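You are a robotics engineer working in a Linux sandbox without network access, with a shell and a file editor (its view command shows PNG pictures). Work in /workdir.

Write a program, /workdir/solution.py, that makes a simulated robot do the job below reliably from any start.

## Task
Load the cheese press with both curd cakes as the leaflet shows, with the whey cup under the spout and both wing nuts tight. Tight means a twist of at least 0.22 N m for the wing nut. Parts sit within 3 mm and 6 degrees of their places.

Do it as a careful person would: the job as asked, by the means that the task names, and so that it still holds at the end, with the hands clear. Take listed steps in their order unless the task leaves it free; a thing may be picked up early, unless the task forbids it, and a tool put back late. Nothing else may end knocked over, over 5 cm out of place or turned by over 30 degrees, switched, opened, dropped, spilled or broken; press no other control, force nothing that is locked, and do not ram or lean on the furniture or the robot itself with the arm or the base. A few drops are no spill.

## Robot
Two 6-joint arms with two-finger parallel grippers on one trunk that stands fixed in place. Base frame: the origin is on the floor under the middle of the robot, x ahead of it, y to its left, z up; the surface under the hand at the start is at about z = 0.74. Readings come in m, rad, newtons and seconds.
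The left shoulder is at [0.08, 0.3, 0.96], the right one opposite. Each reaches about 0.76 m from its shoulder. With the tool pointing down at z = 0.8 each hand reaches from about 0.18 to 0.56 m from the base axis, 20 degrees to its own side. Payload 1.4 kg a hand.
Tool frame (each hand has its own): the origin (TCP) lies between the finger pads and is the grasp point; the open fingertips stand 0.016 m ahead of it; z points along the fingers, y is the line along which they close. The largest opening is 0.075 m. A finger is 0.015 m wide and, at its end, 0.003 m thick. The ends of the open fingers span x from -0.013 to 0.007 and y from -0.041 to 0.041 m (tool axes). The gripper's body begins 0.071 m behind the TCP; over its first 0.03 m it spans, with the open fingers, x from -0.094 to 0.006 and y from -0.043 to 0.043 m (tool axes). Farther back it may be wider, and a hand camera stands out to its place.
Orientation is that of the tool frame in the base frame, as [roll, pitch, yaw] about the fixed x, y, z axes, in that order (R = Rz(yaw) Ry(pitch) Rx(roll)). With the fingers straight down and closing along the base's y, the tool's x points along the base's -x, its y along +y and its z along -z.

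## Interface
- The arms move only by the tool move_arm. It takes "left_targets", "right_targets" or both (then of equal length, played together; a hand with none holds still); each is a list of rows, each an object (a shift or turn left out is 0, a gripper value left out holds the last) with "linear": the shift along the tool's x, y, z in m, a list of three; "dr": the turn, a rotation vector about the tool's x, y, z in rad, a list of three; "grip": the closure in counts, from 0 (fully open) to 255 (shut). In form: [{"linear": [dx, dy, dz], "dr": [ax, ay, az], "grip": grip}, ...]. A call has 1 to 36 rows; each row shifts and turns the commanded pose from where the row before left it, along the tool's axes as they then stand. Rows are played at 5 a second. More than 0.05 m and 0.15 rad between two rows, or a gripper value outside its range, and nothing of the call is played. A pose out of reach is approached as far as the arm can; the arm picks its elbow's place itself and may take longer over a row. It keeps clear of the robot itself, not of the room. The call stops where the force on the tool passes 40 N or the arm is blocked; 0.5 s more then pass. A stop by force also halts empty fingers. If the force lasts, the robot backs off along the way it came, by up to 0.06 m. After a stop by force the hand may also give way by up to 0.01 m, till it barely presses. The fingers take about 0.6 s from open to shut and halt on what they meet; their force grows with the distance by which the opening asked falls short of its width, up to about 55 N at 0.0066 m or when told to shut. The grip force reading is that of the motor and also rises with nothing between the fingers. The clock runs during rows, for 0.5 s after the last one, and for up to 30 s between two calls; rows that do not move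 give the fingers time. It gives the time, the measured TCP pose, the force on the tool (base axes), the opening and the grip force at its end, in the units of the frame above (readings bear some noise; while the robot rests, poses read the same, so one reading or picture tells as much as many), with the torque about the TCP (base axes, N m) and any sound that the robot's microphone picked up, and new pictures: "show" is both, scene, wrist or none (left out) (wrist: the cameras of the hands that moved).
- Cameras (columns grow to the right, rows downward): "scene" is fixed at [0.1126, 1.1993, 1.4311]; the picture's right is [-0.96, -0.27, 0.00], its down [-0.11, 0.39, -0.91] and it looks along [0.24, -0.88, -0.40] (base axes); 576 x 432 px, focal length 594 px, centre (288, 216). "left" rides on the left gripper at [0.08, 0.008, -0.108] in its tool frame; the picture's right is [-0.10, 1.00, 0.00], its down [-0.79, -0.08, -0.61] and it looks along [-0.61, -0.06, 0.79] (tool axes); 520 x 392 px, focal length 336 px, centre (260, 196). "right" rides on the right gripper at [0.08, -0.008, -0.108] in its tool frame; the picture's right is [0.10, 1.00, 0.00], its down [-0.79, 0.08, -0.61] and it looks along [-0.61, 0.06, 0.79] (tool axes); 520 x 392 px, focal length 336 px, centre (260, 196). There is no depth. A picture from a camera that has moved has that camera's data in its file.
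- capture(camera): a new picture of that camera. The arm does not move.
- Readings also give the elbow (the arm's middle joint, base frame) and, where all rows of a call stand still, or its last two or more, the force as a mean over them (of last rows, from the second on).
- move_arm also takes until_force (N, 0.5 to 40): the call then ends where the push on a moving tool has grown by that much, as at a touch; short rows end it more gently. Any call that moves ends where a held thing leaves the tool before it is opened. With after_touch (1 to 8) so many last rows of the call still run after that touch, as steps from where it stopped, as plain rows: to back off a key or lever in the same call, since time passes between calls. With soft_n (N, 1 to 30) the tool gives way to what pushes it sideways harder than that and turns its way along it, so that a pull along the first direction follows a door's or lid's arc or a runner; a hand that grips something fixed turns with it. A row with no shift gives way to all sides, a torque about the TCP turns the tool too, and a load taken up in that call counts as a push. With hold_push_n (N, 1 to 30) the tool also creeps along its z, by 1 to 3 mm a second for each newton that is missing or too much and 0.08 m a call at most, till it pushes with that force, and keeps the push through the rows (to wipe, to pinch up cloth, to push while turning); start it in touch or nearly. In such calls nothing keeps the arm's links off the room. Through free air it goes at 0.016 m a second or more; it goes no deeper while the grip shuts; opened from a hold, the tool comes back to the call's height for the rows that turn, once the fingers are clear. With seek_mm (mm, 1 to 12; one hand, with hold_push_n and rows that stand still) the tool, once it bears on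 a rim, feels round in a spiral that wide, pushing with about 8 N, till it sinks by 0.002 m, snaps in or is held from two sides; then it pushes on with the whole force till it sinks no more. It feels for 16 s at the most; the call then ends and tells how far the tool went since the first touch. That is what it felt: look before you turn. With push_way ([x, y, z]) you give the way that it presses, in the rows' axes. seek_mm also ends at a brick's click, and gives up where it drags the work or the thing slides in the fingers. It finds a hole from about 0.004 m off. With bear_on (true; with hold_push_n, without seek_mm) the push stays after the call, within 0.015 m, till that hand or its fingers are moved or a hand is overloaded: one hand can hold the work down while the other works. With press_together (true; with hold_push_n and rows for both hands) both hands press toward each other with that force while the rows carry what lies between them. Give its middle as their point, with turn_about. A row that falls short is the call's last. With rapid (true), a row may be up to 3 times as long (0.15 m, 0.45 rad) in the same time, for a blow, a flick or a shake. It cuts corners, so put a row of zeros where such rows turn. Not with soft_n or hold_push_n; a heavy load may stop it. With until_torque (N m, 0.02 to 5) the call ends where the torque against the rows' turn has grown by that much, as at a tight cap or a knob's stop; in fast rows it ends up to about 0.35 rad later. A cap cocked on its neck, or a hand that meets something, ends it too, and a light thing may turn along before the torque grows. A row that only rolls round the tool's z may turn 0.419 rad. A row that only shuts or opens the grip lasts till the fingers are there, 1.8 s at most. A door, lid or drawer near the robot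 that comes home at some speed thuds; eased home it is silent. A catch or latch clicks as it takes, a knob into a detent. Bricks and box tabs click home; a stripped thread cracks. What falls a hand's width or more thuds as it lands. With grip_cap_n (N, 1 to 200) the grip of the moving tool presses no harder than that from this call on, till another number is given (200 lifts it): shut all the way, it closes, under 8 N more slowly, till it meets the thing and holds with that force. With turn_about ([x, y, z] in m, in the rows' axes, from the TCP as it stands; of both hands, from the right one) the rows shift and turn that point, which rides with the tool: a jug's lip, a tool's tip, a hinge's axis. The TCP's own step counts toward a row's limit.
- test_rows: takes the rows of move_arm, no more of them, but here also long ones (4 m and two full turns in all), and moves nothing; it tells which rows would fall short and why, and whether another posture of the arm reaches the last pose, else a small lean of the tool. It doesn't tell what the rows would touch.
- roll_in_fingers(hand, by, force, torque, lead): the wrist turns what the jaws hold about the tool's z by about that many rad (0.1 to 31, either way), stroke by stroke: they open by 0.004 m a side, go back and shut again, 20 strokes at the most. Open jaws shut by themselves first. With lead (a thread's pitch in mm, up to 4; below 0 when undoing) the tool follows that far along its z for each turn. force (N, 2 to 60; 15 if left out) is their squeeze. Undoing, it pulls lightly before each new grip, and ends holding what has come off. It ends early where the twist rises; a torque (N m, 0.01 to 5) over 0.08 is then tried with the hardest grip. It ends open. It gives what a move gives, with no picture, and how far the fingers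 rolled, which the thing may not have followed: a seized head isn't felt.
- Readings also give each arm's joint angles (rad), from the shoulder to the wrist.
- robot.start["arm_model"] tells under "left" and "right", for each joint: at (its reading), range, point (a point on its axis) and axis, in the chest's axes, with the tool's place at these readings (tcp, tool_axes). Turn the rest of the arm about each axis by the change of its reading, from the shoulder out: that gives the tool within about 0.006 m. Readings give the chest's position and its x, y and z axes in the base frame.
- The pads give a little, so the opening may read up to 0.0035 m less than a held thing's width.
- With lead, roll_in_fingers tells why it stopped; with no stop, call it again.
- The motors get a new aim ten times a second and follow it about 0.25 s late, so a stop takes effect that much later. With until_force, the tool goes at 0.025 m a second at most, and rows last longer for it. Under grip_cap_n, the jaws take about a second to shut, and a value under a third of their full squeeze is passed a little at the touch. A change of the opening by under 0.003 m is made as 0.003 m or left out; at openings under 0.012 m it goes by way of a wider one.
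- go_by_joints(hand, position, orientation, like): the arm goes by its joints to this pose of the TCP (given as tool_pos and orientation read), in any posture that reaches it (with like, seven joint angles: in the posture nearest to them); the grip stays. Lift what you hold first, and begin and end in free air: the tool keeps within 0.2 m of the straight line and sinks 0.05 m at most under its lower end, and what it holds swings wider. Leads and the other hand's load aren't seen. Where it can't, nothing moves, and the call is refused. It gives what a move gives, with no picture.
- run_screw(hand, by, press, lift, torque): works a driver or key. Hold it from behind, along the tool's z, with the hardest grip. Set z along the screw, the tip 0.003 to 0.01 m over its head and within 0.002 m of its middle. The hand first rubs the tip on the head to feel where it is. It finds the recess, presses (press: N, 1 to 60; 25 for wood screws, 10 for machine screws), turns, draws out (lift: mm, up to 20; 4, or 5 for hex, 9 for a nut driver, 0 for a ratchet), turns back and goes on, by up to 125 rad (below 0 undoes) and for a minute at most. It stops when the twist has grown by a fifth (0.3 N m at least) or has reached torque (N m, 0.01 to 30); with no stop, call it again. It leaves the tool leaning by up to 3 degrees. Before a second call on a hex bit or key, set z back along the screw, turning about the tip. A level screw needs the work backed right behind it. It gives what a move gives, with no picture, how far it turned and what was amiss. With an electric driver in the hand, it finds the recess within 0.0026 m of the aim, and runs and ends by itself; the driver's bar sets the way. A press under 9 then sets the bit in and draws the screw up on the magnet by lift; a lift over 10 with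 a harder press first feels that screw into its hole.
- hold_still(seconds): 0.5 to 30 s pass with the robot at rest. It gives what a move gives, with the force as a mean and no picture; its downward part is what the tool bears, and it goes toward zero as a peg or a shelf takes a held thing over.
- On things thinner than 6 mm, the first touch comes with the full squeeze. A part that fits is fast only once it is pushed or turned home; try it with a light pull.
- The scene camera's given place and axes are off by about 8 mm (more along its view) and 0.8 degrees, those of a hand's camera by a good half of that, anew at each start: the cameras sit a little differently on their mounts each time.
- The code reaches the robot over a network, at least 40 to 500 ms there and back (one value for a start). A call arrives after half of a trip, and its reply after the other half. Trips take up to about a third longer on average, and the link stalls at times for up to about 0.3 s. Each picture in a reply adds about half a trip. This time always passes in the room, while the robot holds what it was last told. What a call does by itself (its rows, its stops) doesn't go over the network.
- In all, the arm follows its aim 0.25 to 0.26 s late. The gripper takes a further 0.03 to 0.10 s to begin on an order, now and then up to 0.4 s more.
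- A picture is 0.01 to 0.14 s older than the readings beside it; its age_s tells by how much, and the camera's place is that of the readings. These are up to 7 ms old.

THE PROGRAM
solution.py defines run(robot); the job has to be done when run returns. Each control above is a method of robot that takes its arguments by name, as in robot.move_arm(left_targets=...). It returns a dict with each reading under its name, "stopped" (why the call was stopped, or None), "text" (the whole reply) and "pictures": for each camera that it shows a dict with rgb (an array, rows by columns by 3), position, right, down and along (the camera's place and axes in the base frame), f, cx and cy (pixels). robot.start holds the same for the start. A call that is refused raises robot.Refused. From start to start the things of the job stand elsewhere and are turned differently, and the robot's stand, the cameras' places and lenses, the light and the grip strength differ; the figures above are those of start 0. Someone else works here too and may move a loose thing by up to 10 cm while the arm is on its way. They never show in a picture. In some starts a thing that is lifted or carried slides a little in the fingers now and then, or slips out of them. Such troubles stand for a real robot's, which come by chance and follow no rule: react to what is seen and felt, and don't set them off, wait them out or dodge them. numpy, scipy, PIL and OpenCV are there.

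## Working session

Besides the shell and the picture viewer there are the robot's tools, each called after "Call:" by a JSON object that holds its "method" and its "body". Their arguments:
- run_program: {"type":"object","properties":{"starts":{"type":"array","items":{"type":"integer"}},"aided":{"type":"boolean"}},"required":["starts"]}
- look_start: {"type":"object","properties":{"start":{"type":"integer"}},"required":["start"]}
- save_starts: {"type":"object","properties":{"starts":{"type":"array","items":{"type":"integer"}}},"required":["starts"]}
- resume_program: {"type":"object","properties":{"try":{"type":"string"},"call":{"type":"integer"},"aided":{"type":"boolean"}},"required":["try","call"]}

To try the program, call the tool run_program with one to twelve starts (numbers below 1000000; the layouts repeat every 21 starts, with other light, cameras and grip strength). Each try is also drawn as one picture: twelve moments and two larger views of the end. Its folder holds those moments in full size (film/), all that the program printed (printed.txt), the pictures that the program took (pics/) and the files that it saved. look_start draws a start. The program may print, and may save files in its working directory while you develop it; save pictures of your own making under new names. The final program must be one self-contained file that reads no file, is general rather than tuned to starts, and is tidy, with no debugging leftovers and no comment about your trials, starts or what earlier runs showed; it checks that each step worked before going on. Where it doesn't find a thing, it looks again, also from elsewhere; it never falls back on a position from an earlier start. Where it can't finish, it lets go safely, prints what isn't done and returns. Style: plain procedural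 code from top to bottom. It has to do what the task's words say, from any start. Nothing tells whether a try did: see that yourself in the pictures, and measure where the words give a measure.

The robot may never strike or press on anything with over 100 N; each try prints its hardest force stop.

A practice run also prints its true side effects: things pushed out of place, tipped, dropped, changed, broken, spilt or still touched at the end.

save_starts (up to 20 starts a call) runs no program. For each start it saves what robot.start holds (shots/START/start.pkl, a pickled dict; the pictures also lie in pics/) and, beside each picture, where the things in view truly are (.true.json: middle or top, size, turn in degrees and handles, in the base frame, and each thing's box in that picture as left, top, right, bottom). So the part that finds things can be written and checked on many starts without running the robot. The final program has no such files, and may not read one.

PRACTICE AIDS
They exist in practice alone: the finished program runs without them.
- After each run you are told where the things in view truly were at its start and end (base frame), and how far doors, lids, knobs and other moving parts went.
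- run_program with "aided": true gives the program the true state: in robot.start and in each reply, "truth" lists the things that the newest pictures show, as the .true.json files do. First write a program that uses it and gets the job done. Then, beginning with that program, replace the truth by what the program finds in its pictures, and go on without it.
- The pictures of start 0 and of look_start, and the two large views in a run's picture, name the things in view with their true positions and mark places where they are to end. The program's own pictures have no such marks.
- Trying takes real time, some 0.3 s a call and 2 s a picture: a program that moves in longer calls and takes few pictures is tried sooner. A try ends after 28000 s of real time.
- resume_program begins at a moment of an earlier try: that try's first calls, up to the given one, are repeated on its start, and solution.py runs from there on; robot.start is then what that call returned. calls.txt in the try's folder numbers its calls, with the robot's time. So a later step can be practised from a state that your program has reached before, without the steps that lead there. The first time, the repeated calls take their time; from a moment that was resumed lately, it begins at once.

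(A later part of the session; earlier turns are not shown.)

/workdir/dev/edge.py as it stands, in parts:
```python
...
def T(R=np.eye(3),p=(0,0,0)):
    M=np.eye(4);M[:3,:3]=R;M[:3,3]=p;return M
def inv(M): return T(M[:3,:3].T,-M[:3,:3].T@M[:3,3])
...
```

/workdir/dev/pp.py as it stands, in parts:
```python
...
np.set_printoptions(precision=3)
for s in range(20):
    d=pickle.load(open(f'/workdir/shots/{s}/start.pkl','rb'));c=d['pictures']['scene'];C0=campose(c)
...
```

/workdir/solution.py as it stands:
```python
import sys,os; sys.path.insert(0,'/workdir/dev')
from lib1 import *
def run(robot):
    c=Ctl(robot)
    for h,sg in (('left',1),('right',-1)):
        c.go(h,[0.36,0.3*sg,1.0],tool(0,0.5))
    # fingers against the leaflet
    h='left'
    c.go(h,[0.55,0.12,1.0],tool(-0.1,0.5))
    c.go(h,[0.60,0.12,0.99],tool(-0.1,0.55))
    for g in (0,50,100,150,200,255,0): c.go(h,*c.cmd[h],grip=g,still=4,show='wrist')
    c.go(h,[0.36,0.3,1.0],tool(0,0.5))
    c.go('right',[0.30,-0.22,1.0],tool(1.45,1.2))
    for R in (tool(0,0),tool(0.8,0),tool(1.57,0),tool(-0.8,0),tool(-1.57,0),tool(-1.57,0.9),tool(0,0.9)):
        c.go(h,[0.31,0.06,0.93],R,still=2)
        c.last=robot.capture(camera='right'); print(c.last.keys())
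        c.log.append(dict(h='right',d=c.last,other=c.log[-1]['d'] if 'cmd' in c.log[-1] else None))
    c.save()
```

```bash
cd /workdir/dev; cat > fing.py <<'E'
from edge import *
L=pickle.load(open('/workdir/runs/007_start0/log.pkl','rb'))
R=np.array([[-0.0975,0.9952,0],[-0.787,-0.077,-0.6122],[-0.6093,-0.0597,0.7907]]).T;U,_,Vt=np.linalg.svd(R);R=U@Vt
# rectified: right = tool y
al=np.array([-0.6104,0,0.7921]);Rr=np.array([[0,1,0],np.cross(al,[0,1,0]),al]).T
K=np.array([[F,0,259.5],[0,F,195.5],[0,0,1]]);K2=np.array([[F*2,0,600],[0,F*2,200],[0,0,1]])
H=K2@Rr.T@R@np.linalg.inv(K)
data=[]
for e in L['log']:
    d=e['d']
    if e['h']=='left' and 'left' in d.get('pictures',{}):
        g=d['pictures']['left']['rgb'].astype(np.float32).mean(2)
        g=cv2.warpPerspective(g,H,(1200,640),flags=cv2.INTER_CUBIC,borderValue=0)
        data.append((d['left_grip_width'],g));print(d['left_grip_width'],d['left_grasp_force'])
def crossings(row,th):
    s=row<th;i=np.flatnonzero(s[1:]!=s[:-1]);return i+(th-row[i])/(row[i+1]-row[i]),s[i]
cam=np.array([0.08,0.008,-0.108])
for v in list(range(130,170,4))+list(range(170,560,20)):
    E=[[],[],[],[]]
    for w,g in data[:5]:
        row=g[v];th=100 if v<380 else 62
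        x,dark=crossings(cv2.GaussianBlur(row[None],(0,0),.7)[0],th)
        # dark runs that hold the finger
        mid=600-0.008/0.13*2*F
        for k,sg in enumerate((-1,1)):
            dep=0.143-(v-130)/430*0.05
            u=600+(sg*(w/2+0.002)-0.0075)/dep*2*F
            runs=[(x[i],x[i+1]) for i in range(len(x)-1) if not dark[i] and x[i]-12<u<x[i+1]+12]
            if runs:
                a,b=max(runs,key=lambda r:r[1]-r[0]);E[2*k].append((w,a));E[2*k+1].append((w,b))
    out=[]
    for k,e in enumerate(E):
        if len(e)<3: out.append(np.full(4,np.nan));continue
        e=np.array(e);sg=-1 if k<2 else 1
        if k in(0,3) and v>400: e=e[1:]
        c=np.polyfit(sg*e[:,0]/2,e[:,1],1);Z=2*F/c[0];P=cam+Rr@np.array([(c[1]-600)/2/F*Z,(v-200)/2/F*Z,Z])
        out.append(np.r_[P*1e3,np.abs(np.polyval(c,sg*e[:,0]/2)-e[:,1]).max()])
    print(v,' | '.join(' '.join('%6.1f'%x for x in o) for o in out))
E
python3 fing.py; sed -i 's/for s in range(20):/for s in (20,21,22,23,35,56):/' pp.py; python3 pp.py; cd ..; python3 - <<'E'
import json
for s in (0,21,1,22,14,35,56,20):
    t=json.load(open(f'/workdir/shots/{s}/pics/000_scene.true.json'))['things']
    print(s,' | '.join(f"{x['name'].split()[-1]} {x['centre'][0]:.3f},{x['centre'][1]:.3f},{x['yaw']:.0f}" for x in t[:4]), json.load(open(f'/workdir/shots/{s}/pics/000_scene.json'))['position'])
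E
```

```text
0.075 0.1
0.0601 0.0
0.046 0.1
0.031 0.1
0.0161 0.2
0.0 42.5
0.0748 0.1
130    nan    nan    nan    nan |    nan    nan    nan    nan |    nan    nan    nan    nan |    nan    nan    nan    nan
134    6.6   -5.2    9.4   15.5 |    9.7    1.8    4.4   31.4 |   12.6   -0.4   -0.1    9.8 |   10.7    3.3    2.9    0.9
138    9.2   -2.3    3.8   27.6 |    9.6    2.4    3.2   33.4 |    9.1    0.6    3.9    0.4 |   10.5    3.5    1.8    0.2
142   10.8   -2.8   -0.1    0.3 |    8.1    0.4    4.1    1.0 |    8.0    0.6    4.3    0.2 |   10.5    3.8    0.4    0.2
146   10.7   -3.1   -1.4    0.2 |    6.7    0.1    4.8    0.4 |    7.2    0.5    4.0    0.2 |   10.5    4.1   -1.0    0.2
150   10.7   -3.4   -2.7    0.3 |    6.0    0.2    4.4    0.2 |    6.1    0.6    4.2    0.1 |   10.4    4.4   -2.3    0.1
154   10.6   -3.7   -3.9    0.6 |    4.8    0.2    4.8    1.3 |    5.1    0.6    4.3    0.1 |   10.3    4.6   -3.5    0.2
158   10.9   -3.8   -5.6    0.2 |    3.9    0.2    4.6    1.1 |    4.2    0.7    4.3    0.2 |   10.5    4.8   -5.1    0.1
162   11.5   -3.8   -7.9    2.8 |   -1.9   -1.3   11.8    4.2 |    3.4    0.6    4.0    0.1 |   10.4    5.1   -6.3    0.3
166   12.0   -3.9   -9.9    5.1 |    1.9    0.1    4.7    0.2 |   -1.0    0.7    8.9    8.1 |   11.2    5.3   -8.7    3.2
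170   11.7   -4.3  -10.6    3.1 |    1.4    0.3    4.0    0.3 |   -0.4    0.7    6.5    2.3 |   10.5    5.5   -9.0    0.4
190   10.6   -5.7  -15.2    0.4 |   -2.1    0.3    1.9    0.2 |   -2.2    0.5    2.0    0.3 |   10.1    6.7  -14.4    0.4
210   10.7   -6.8  -20.8    0.5 |   -5.1    0.3   -0.9    0.8 |   -4.4    0.4   -1.8    0.6 |   13.0    7.5  -23.7   13.9
230   11.6   -7.9  -26.9    0.5 |   -7.6    0.5   -4.3    0.5 |  -14.4    1.0    3.9    4.8 |   27.0    6.3  -45.2   40.7
250   10.8  -10.3  -30.8    0.9 |  -10.6    0.3   -7.0    1.3 |   -7.2   -0.7  -10.8   10.6 |   16.8   10.3  -37.5   33.2
270   11.2  -11.9  -35.7    0.9 |  -13.0    0.3  -10.2    0.3 |  -11.7    0.0  -11.7    4.1 |   11.0   13.1  -35.4    2.5
290   39.6    1.7  -68.0   71.9 |  -15.6    0.1  -13.2    0.3 |  -15.5    0.7  -13.3    0.1 |   10.6   14.8  -39.2    0.4
310   12.2  -14.7  -44.6    1.5 |  -19.5   -0.4  -14.9    0.4 |  -18.3    0.9  -16.1    0.2 |   10.7   16.4  -43.2    0.3
330   12.6  -16.0  -48.6    1.3 |  -20.7   -0.2  -19.2    0.2 |  -21.5    1.2  -18.5    0.1 |   10.6   18.0  -46.8    0.4
350   12.5  -17.5  -51.8    1.2 |  -23.5   -0.5  -21.8    0.3 |  -23.8    1.3  -21.6    0.1 |   11.0   19.3  -50.6    0.4
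370    nan    nan    nan    nan |    nan    nan    nan    nan |  -26.2    1.3  -24.5    1.7 |    6.3   23.6  -50.0    7.2
390   11.6  -20.8  -57.2    0.3 |  -28.3   -0.6  -27.6    0.2 |  -28.5    1.5  -27.5    1.3 |   11.3   21.8  -57.0    0.9
410   11.3  -22.2  -59.9    0.0 |  -30.7   -0.7  -30.5    0.3 |  -31.9    1.8  -29.6    0.3 |   10.5   23.3  -59.3    0.3
430   11.4  -23.2  -62.7    0.3 |  -32.9   -0.8  -33.4    0.4 |  -33.9    1.7  -32.7    0.5 |   10.1   24.3  -61.8    0.2
450   11.3  -24.3  -65.1    0.3 |  -35.3   -1.0  -36.1    0.4 |  -36.6    2.0  -35.3    0.3 |    9.7   24.9  -64.2    0.1
470   11.4  -24.4  -67.6    0.2 |  -37.7   -1.2  -38.7    0.4 |  -38.6    2.2  -38.2    0.1 |    9.2   25.1  -66.3    0.2
490   11.5  -24.3  -70.0    0.3 |  -39.5   -1.2  -41.7    0.3 |  -41.0    2.3  -40.9    0.4 |    9.2   25.2  -68.7    0.1
510   11.4  -24.4  -72.1    0.0 |  -42.4   -1.5  -44.0    0.3 |  -43.8    2.5  -43.3    0.1 |    9.1   25.2  -70.9    0.0
530 -767.5 -469.5  309.1    5.2 |  -45.2   -1.8  -46.4    0.3 |  -46.6    2.7  -45.7    0.2 |    9.3   25.1  -73.2    0.0
550 -594.4 -355.7  204.2   12.4 |   46.9   35.5  -92.7  297.6 |  450.6  202.0 -279.6   10.3 |    9.3   25.1  -75.3    0.0
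20 [0.677 0.54  0.    0.   ]
21 [ 0.479  0.54  -0.003  0.   ]
22 [0.616 0.54  0.009 0.   ]
23 [0.644 0.54  0.054 0.   ]
35 [0.703 0.594 0.009 0.02 ]
56 [ 0.56   0.591 -0.003  0.   ]
0 pan 0.579,0.250,-70 | mould 0.331,0.287,-122 | cake 0.337,-0.179,-101 | follower 0.450,-0.178,-63 [0.1126, 1.1993, 1.4311]
21 pan 0.579,0.250,-70 | mould 0.331,0.287,-122 | cake 0.337,-0.179,-101 | follower 0.450,-0.178,-63 [0.199, 0.8737, 1.3327]
1 pan 0.627,0.311,-119 | mould 0.360,0.304,-90 | cake 0.361,-0.185,-66 | follower 0.617,-0.219,-102 [0.2252, -0.9165, 1.2957]
22 pan 0.627,0.311,-119 | mould 0.360,0.304,-90 | cake 0.361,-0.185,-66 | follower 0.617,-0.219,-102 [-0.1747, -1.5965, 1.3167]
14 pan 0.630,0.269,-71 | mould 0.490,0.312,-107 | cake 0.420,-0.209,-80 | follower 0.677,-0.227,-97 [-0.807, -1.2079, 1.2152]
35 pan 0.630,0.269,-71 | mould 0.490,0.312,-107 | cake 0.420,-0.209,-80 | follower 0.677,-0.227,-97 [-0.1402, -0.8164, 1.131]
56 pan 0.630,0.269,-71 | mould 0.490,0.312,-107 | cake 0.420,-0.209,-80 | follower 0.677,-0.227,-97 [-0.2803, 1.3571, 1.627]
20 pan 0.593,0.294,-82 | mould 0.345,0.234,-101 | cake 0.399,-0.220,-75 | follower 0.539,-0.175,-105 [0.0672, 0.1712, 1.8999]
```

```bash
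cd /workdir; ls; ls dev runs; wc -l dev/*.py solution.py; cat dev/lib0.py dev/lib1.py
```

```text
dev
pics
runs
shots
solution.py
start0
dev:
__pycache__
ba0.py
ba1.py
ba2.py
d1.pkl
d2.pkl
edge.py
fing.py
gz.py
kin1.py
lib0.py
lib1.py
m.png
mont.py
pp.py
shapes.py
z.png
z2.png
zoom.py

runs:
002_start8
003_start8
004_start0
005_start0
006_start0
007_start0
   33 dev/ba0.py
   67 dev/ba1.py
   48 dev/ba2.py
   82 dev/edge.py
   38 dev/fing.py
   10 dev/gz.py
   34 dev/kin1.py
   42 dev/lib0.py
   35 dev/lib1.py
   14 dev/mont.py
   23 dev/pp.py
   22 dev/shapes.py
   13 dev/zoom.py
   18 solution.py
  479 total
import numpy as np, pickle, time
from scipy.spatial.transform import Rotation as Rot
np.set_printoptions(precision=4,suppress=True,linewidth=160)
def rv(v): return Rot.from_rotvec(v).as_matrix()
def logR(R): return Rot.from_matrix(R).as_rotvec()
def rz(a): return rv([0,0,a])
def ry(a): return rv([0,a,0])
def rx(a): return rv([a,0,0])
DOWN=np.diag([-1.,1.,-1.])
def tool(yaw=0,lean=0,spin=0,side=0):
    "fingers lean toward heading yaw by lean; spin about vertical-ish own axis"
    return rz(yaw)@ry(-lean)@rx(side)@rz(spin)@DOWN
J=[0,1,3,4,5,6]
class Arm:
    def __init__(s,start,h):
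        m=start['arm_model'][h]
        s.q0=np.array(m['at'])[J]; s.lim=np.array(m['range'])[J]
        c=np.array([0,0,0.96])
        s.pt=np.array(m['point'])[J]+c; s.ax=np.array(m['axis'])[J]; s.ax/=np.linalg.norm(s.ax,axis=1)[:,None]
        s.p0=np.array(m['tcp'])+c
        U,_,V=np.linalg.svd(np.array(m['tool_axes']).T); s.R0=U@V
    def fk(s,q,jac=False):
        R=np.eye(3);t=np.zeros(3);A=[];P=[]
        for i in range(6):
            A.append(R@s.ax[i]);P.append(R@s.pt[i]+t)
            r=rv(s.ax[i]*(q[i]-s.q0[i]))
            t=t+R@(s.pt[i]-r@s.pt[i]);R=R@r
        p=R@s.p0+t;Rt=R@s.R0
        if not jac: return p,Rt
        A=np.array(A);P=np.array(P)
        return p,Rt,np.vstack([np.cross(A,p-P).T,A.T]),P
    def ik(s,p,R,q=None,margin=0.03):
        q=s.q0.copy() if q is None else np.array(q,float)
        for it in range(80):
            pp,RR,Jm,_=s.fk(q,True)
            e=np.r_[p-pp,0.3*logR(R@RR.T)]
            if np.linalg.norm(e)<1e-5: break
            Jm=Jm.copy();Jm[3:]*=0.3
            dq=Jm.T@np.linalg.solve(Jm@Jm.T+1e-4*np.eye(6),e)
            dq*=min(1,0.3/np.abs(dq).max())
            q=np.clip(q+dq,s.lim[:,0]+margin,s.lim[:,1]-margin)
        return q,np.linalg.norm(e)
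from lib0 import *
class Ctl:
    def __init__(s,robot):
        s.r=robot; s.last=robot.start; s.log=[]
        s.arm={h:Arm(robot.start,h) for h in ('left','right')}
        s.cmd={h:s.read(h) for h in ('left','right')}
    def read(s,h,d=None):
        d=d or s.last
        return np.array(d[h+'_tool_pos']),Rot.from_euler('xyz',d[h+'_orientation']).as_matrix()
    def q(s,h): return np.array(s.last[h+'_joint angles'])[J]
    def rows(s,h,p,R,step=0.03,ang=0.12,grip=None,n=None):
        p0,R0=s.cmd[h]; w=logR(R0.T@R)
        n=n or max(1,int(np.ceil(max(np.linalg.norm(p-p0)/step,np.linalg.norm(w)/ang))))
        rows=[];Rc=R0
        for i in range(n):
            row={'linear':[float(x) for x in Rc.T@(p-p0)/n],'dr':[float(x) for x in w/n]}
            if grip is not None: row['grip']=grip
            rows.append(row);Rc=Rc@rv(w/n)
        return rows
    def go(s,h,p,R,show='none',step=0.03,ang=0.12,grip=None,still=0,**kw):
        p=np.array(p,float)
        rows=s.rows(h,p,R,step,ang,grip)+[{'linear':[0,0,0]}]*still
        while rows:
            part,rows=rows[:36],rows[36:]
            k=dict(kw)
            if not rows and show!='none': k['show']=show
            s.last=s.r.move_arm(**{h+'_targets':part},**k)
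            if s.last['stopped']: print('STOPPED',s.last['stopped']); break
        s.cmd[h]=(p,R)
        pm,Rm=s.read(h)
        print(h,'t',s.last['time'],'cmd',p,'err mm',(pm-p)*1000,'deg',np.degrees(logR(Rm@R.T)),'F',s.last[h+'_contact_force'],'q',s.q(h))
        s.log.append(dict(h=h,cmd=(p,R),d=s.last))
        return s.last
    def save(s,name='log.pkl'):
        pickle.dump(dict(start=s.r.start,log=s.log),open(name,'wb'))
```

```bash
cd /workdir; cat dev/edge.py dev/shapes.py; cat solution.py
```

```text
from lib0 import *
import cv2, json
from scipy.ndimage import map_coordinates
F=335.6
def T(R=np.eye(3),p=(0,0,0)):
    M=np.eye(4);M[:3,:3]=R;M[:3,3]=p;return M
def inv(M): return T(M[:3,:3].T,-M[:3,:3].T@M[:3,3])
def app(M,P): return P@M[:3,:3].T+M[:3,3]
def campose(c):
    U,_,V=np.linalg.svd(np.array([c['right'],c['down'],c['along']]).T); return T(U@V,c['position'])
def proj(X,f=F,c=(259.5,195.5)): return f*X[:,:2]/X[:,2:]+c
def box(x0,x1,y0,y1,z0,z1,e='tsb'): return ('b',np.array([x0,y0,z0]),np.array([x1,y1,z1]),e)
def tube(x,y,ri,ro,z0,z1,e='tsbi'): return ('t',np.array([x,y,ri,ro,z0,z1]),None,e)
def outline(solids,eye,step=0.004):
    P=[];D=[];I=[]
    def line(a,b,k):
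        n=max(1,int(np.linalg.norm(b-a)/step+0.37));s=(np.arange(n)+.5)/n
        P.append(a+s[:,None]*(b-a));D.append(np.tile((b-a)/np.linalg.norm(b-a),(n,1)));I.append(np.full(n,k))
    def circ(x,y,r,z,k):
        n=max(10,int(2*np.pi*r/step+0.37));a=np.arange(n)*2*np.pi/n
        P.append(np.c_[x+r*np.cos(a),y+r*np.sin(a),np.full(n,z)]);D.append(np.c_[-np.sin(a),np.cos(a),0*a]);I.append(np.full(n,k))
    for k,(kind,a,b,e) in enumerate(solids):
        if kind=='b':
            c=[(a[0],a[1]),(b[0],a[1]),(b[0],b[1]),(a[0],b[1])]
            for i in range(4):
                if 't' in e: line(np.r_[c[i],b[2]],np.r_[c[i-1],b[2]],k)
                if 'b' in e: line(np.r_[c[i],a[2]],np.r_[c[i-1],a[2]],k)
                if 's' in e: line(np.r_[c[i],a[2]],np.r_[c[i],b[2]],k)
        else:
            x,y,ri,ro,z0,z1=a
            if 't' in e: circ(x,y,ro,z1,k)
            if 'b' in e: circ(x,y,ro,z0,k)
            if ri>0 and 'i' in e: circ(x,y,ri,z1,k)
            if ri>0 and 'f' in e: circ(x,y,ri,z0,k)
            d=eye[:2]-(x,y);L=np.hypot(*d)
            if 's' in e:
                for sg in (1,-1):
                    t=np.arctan2(d[1],d[0])+sg*np.arccos(min(1,ro/L));u=(x+ro*np.cos(t),y+ro*np.sin(t))
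                    line(np.r_[u,z0],np.r_[u,z1],k)
    return np.vstack(P),np.vstack(D),np.concatenate(I)
def hidden(solids,P,eye,eps=0.0004,grow=0.0):
    d=eye-P;L=np.linalg.norm(d,axis=1);d=d/L[:,None];d=np.where(np.abs(d)<1e-9,1e-9,d)
    out=np.zeros(len(P),bool)
    for kind,a,b,e in solids:
        if kind=='b':
            t0=(a-grow-P)/d;t1=(b+grow-P)/d
            out|=np.minimum(np.maximum(t0,t1).min(1),L)-np.maximum(np.minimum(t0,t1).max(1),0)>eps
        else:
            x,y,ri,ro,z0,z1=a
            t0=(z0-grow-P[:,2])/d[:,2];t1=(z1+grow-P[:,2])/d[:,2]
            lo=np.maximum(np.minimum(t0,t1),0);hi=np.minimum(np.maximum(t0,t1),L)
            o=P[:,:2]-(x,y);A=(d[:,:2]**2).sum(1);B=(o*d[:,:2]).sum(1)/A;C=(o**2).sum(1)
            def inside(r):
                w=np.sqrt(np.maximum(B*B-(C-r*r)/A,0));return np.maximum(np.minimum(hi,-B+w)-np.maximum(lo,-B-w),0)
            out|=inside(ro+grow-1e-5)-(inside(max(ri-grow,0)+1e-5) if ri>0 else 0)>eps
    return out
def profile(img,uv,n,W,ds=0.5):
    s=np.arange(-W-1,W+1.01,ds);t=np.c_[-n[:,1],n[:,0]]
    acc=0
    for k in (-1.5,0,1.5):
        xy=(uv[:,None]+s[None,:,None]*n[:,None]+k*t[:,None]).astype(np.float32)
        acc=acc+cv2.remap(img,xy[...,0],xy[...,1],cv2.INTER_CUBIC,borderMode=cv2.BORDER_REPLICATE)
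    acc/=3
    g=np.linalg.norm(acc[:,2:]-acc[:,:-2],axis=2)/(2*ds)
    return s[1:-1],g
def find_edges(img,uv,n,W,sigma,floor=3.0):
    s,g=profile(img,uv,n,W)
    pk=(g[:,1:-1]>=g[:,:-2])&(g[:,1:-1]>g[:,2:])&(g[:,1:-1]>floor)
    sc=np.where(pk,g[:,1:-1]/(g[:,1:-1]+15)*np.exp(-.5*(s[1:-1]/sigma)**2),0)
    k=sc.argmax(1)+1;i=np.arange(len(g))
    a,b,c=g[i,k-1],g[i,k],g[i,k+1]
    off=s[k]+0.5*0.5*(a-c)/np.minimum(a-2*b+c,-1e-6)
    ok=sc.max(1)>0
    return np.where(ok,off,0),np.where(ok,b/(b+15),0)
def prep(rgb): return cv2.GaussianBlur(rgb.astype(np.float32),(0,0),0.6)
def draw(rgb,sets,s=3,box=None):
    im=cv2.resize(np.ascontiguousarray(rgb),None,fx=s,fy=s,interpolation=cv2.INTER_CUBIC)
    for uv,col in sets:
        for u,v in uv:
            if abs(u)<2000 and abs(v)<2000: cv2.circle(im,(int(((u+.5)*s-.5)*16),int(((v+.5)*s-.5)*16)),16,col,-1,cv2.LINE_AA,4)
    return im if box is None else im[box[1]*s:box[3]*s,box[0]*s:box[2]*s]
def save(im,f): cv2.imwrite(f,im[...,::-1])
from edge import *
V=dict(bx=.057,by=.1236,bz=.0629,bt=.0192,sx0=-.1238,sx1=.0607,sy=.1342,sz=.0084,rody=.1,top=.2108,rodr=.004,ringx=-.0899,ringz=.0154,ri=.026,ro=.032,p1x=.0492,p1y=.0549,p2x=.0278,p2y=.0873,pz=.0096,pr=.0025,wr=.009,
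 m_ro=.0295,m_ri=.0275,m_h=.07,m_f=.003,c_ro=.0245,c_ri=.0225,c_h=.044,f_r=.026,f_t=.01,f_sr=.011,f_h=.054,b_l=.12,b_w=.016,b_h=.016,b_hy=.1,b_hr=.0055,
 n_x=.0425,n_y=.083,n_h=.018,n_t=.0016,n_f=.002,n_sl=.035,n_sw=.011,n_sh=.012,n_ry=.039,n_ri=.031,n_ro=.034,n_rh=.005,bd_l=.085,bd_w=.045,bd_h=.012,k_r=.0255,k_h=.045)
def shapes(v):
    S={}
    S['press']=[box(v['sx0'],v['sx1'],-v['sy'],v['sy'],0,v['sz'],'tb'),box(-v['bx'],v['bx'],-v['by'],v['by'],v['bz']-v['bt'],v['bz']),
        tube(v['ringx'],0,v['ri'],v['ro'],v['sz'],v['ringz'],'tbif')]
    for s in (1,-1):
        S['press']+=[tube(0,s*v['rody'],0,v['rodr'],v['bz'],v['top'],'ts'),tube(0,s*v['rody'],0,v['wr'],v['bz'],v['bz']+.001,'t'),box(-.05,.05,s*.1-.015,s*.1+.015,v['sz'],v['bz']-v['bt'],'')]
        for a in (1,-1):
            S['press']+=[tube(a*v['p1x'],s*v['p1y'],0,v['pr'],v['bz'],v['bz']+v['pz']-.002,'sb'),tube(a*v['p2x'],s*v['p2y'],0,v['pr'],v['bz'],v['bz']+v['pz']-.002,'sb')]
    S['cheese mould']=[tube(0,0,v['m_ri'],v['m_ro'],0,v['m_h']),tube(0,0,0,v['m_ri'],0,v['m_f'],'t')]
    S['whey cup']=[tube(0,0,v['c_ri'],v['c_ro'],0,v['c_h']),tube(0,0,0,v['c_ri'],0,.003,'')]
    S['wooden follower']=[tube(0,0,0,v['f_r'],0,v['f_t']),tube(0,0,0,v['f_sr'],v['f_t'],v['f_h'])]
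    S['pressure bar']=[box(-v['b_l'],v['b_l'],-v['b_w'],v['b_w'],0,v['b_h'])]+[tube(s*v['b_hy'],0,0,v['b_hr'],v['b_h']-1e-5,v['b_h'],'t') for s in (1,-1)]
    S['curd board']=[box(-v['bd_l'],v['bd_l'],-v['bd_w'],v['bd_w'],0,v['bd_h'])]
    S['curd cake']=[tube(0,0,0,v['k_r'],0,v['k_h'],'s')]
    x,y,h,t,sw=v['n_x'],v['n_y'],v['n_h'],v['n_t'],v['n_sw']
    S['whey pan']=[box(-x,x,-y,y,0,v['n_f'],'b'),box(x-t,x,-y,y,0,h,'t'),box(-x,x,y-t,y,0,h,'t'),box(-x,x,-y,-y+t,0,h,'t'),box(-x,-x+t,sw,y,0,h,'t'),box(-x,-x+t,-y,-sw,0,h,'t'),
        box(-x-v['n_sl'],-x,-sw,sw,0,v['n_f'],'b'),box(-x-v['n_sl'],-x,sw-t,sw,0,v['n_sh'],'t'),box(-x-v['n_sl'],-x,-sw,-sw+t,0,v['n_sh'],'t')]+[tube(0,s*v['n_ry'],v['n_ri'],v['n_ro'],v['n_f'],v['n_rh'],'ti') for s in (1,-1)]
    return S
import sys,os; sys.path.insert(0,'/workdir/dev')
from lib1 import *
def run(robot):
    c=Ctl(robot)
    for h,sg in (('left',1),('right',-1)):
        c.go(h,[0.36,0.3*sg,1.0],tool(0,0.5))
    # fingers against the leaflet
    h='left'
    c.go(h,[0.55,0.12,1.0],tool(-0.1,0.5))
    c.go(h,[0.60,0.12,0.99],tool(-0.1,0.55))
    for g in (0,50,100,150,200,255,0): c.go(h,*c.cmd[h],grip=g,still=4,show='wrist')
    c.go(h,[0.36,0.3,1.0],tool(0,0.5))
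    c.go('right',[0.30,-0.22,1.0],tool(1.45,1.2))
    for R in (tool(0,0),tool(0.8,0),tool(1.57,0),tool(-0.8,0),tool(-1.57,0),tool(-1.57,0.9),tool(0,0.9)):
        c.go(h,[0.31,0.06,0.93],R,still=2)
        c.last=robot.capture(camera='right'); print(c.last.keys())
        c.log.append(dict(h='right',d=c.last,other=c.log[-1]['d'] if 'cmd' in c.log[-1] else None))
    c.save()
```

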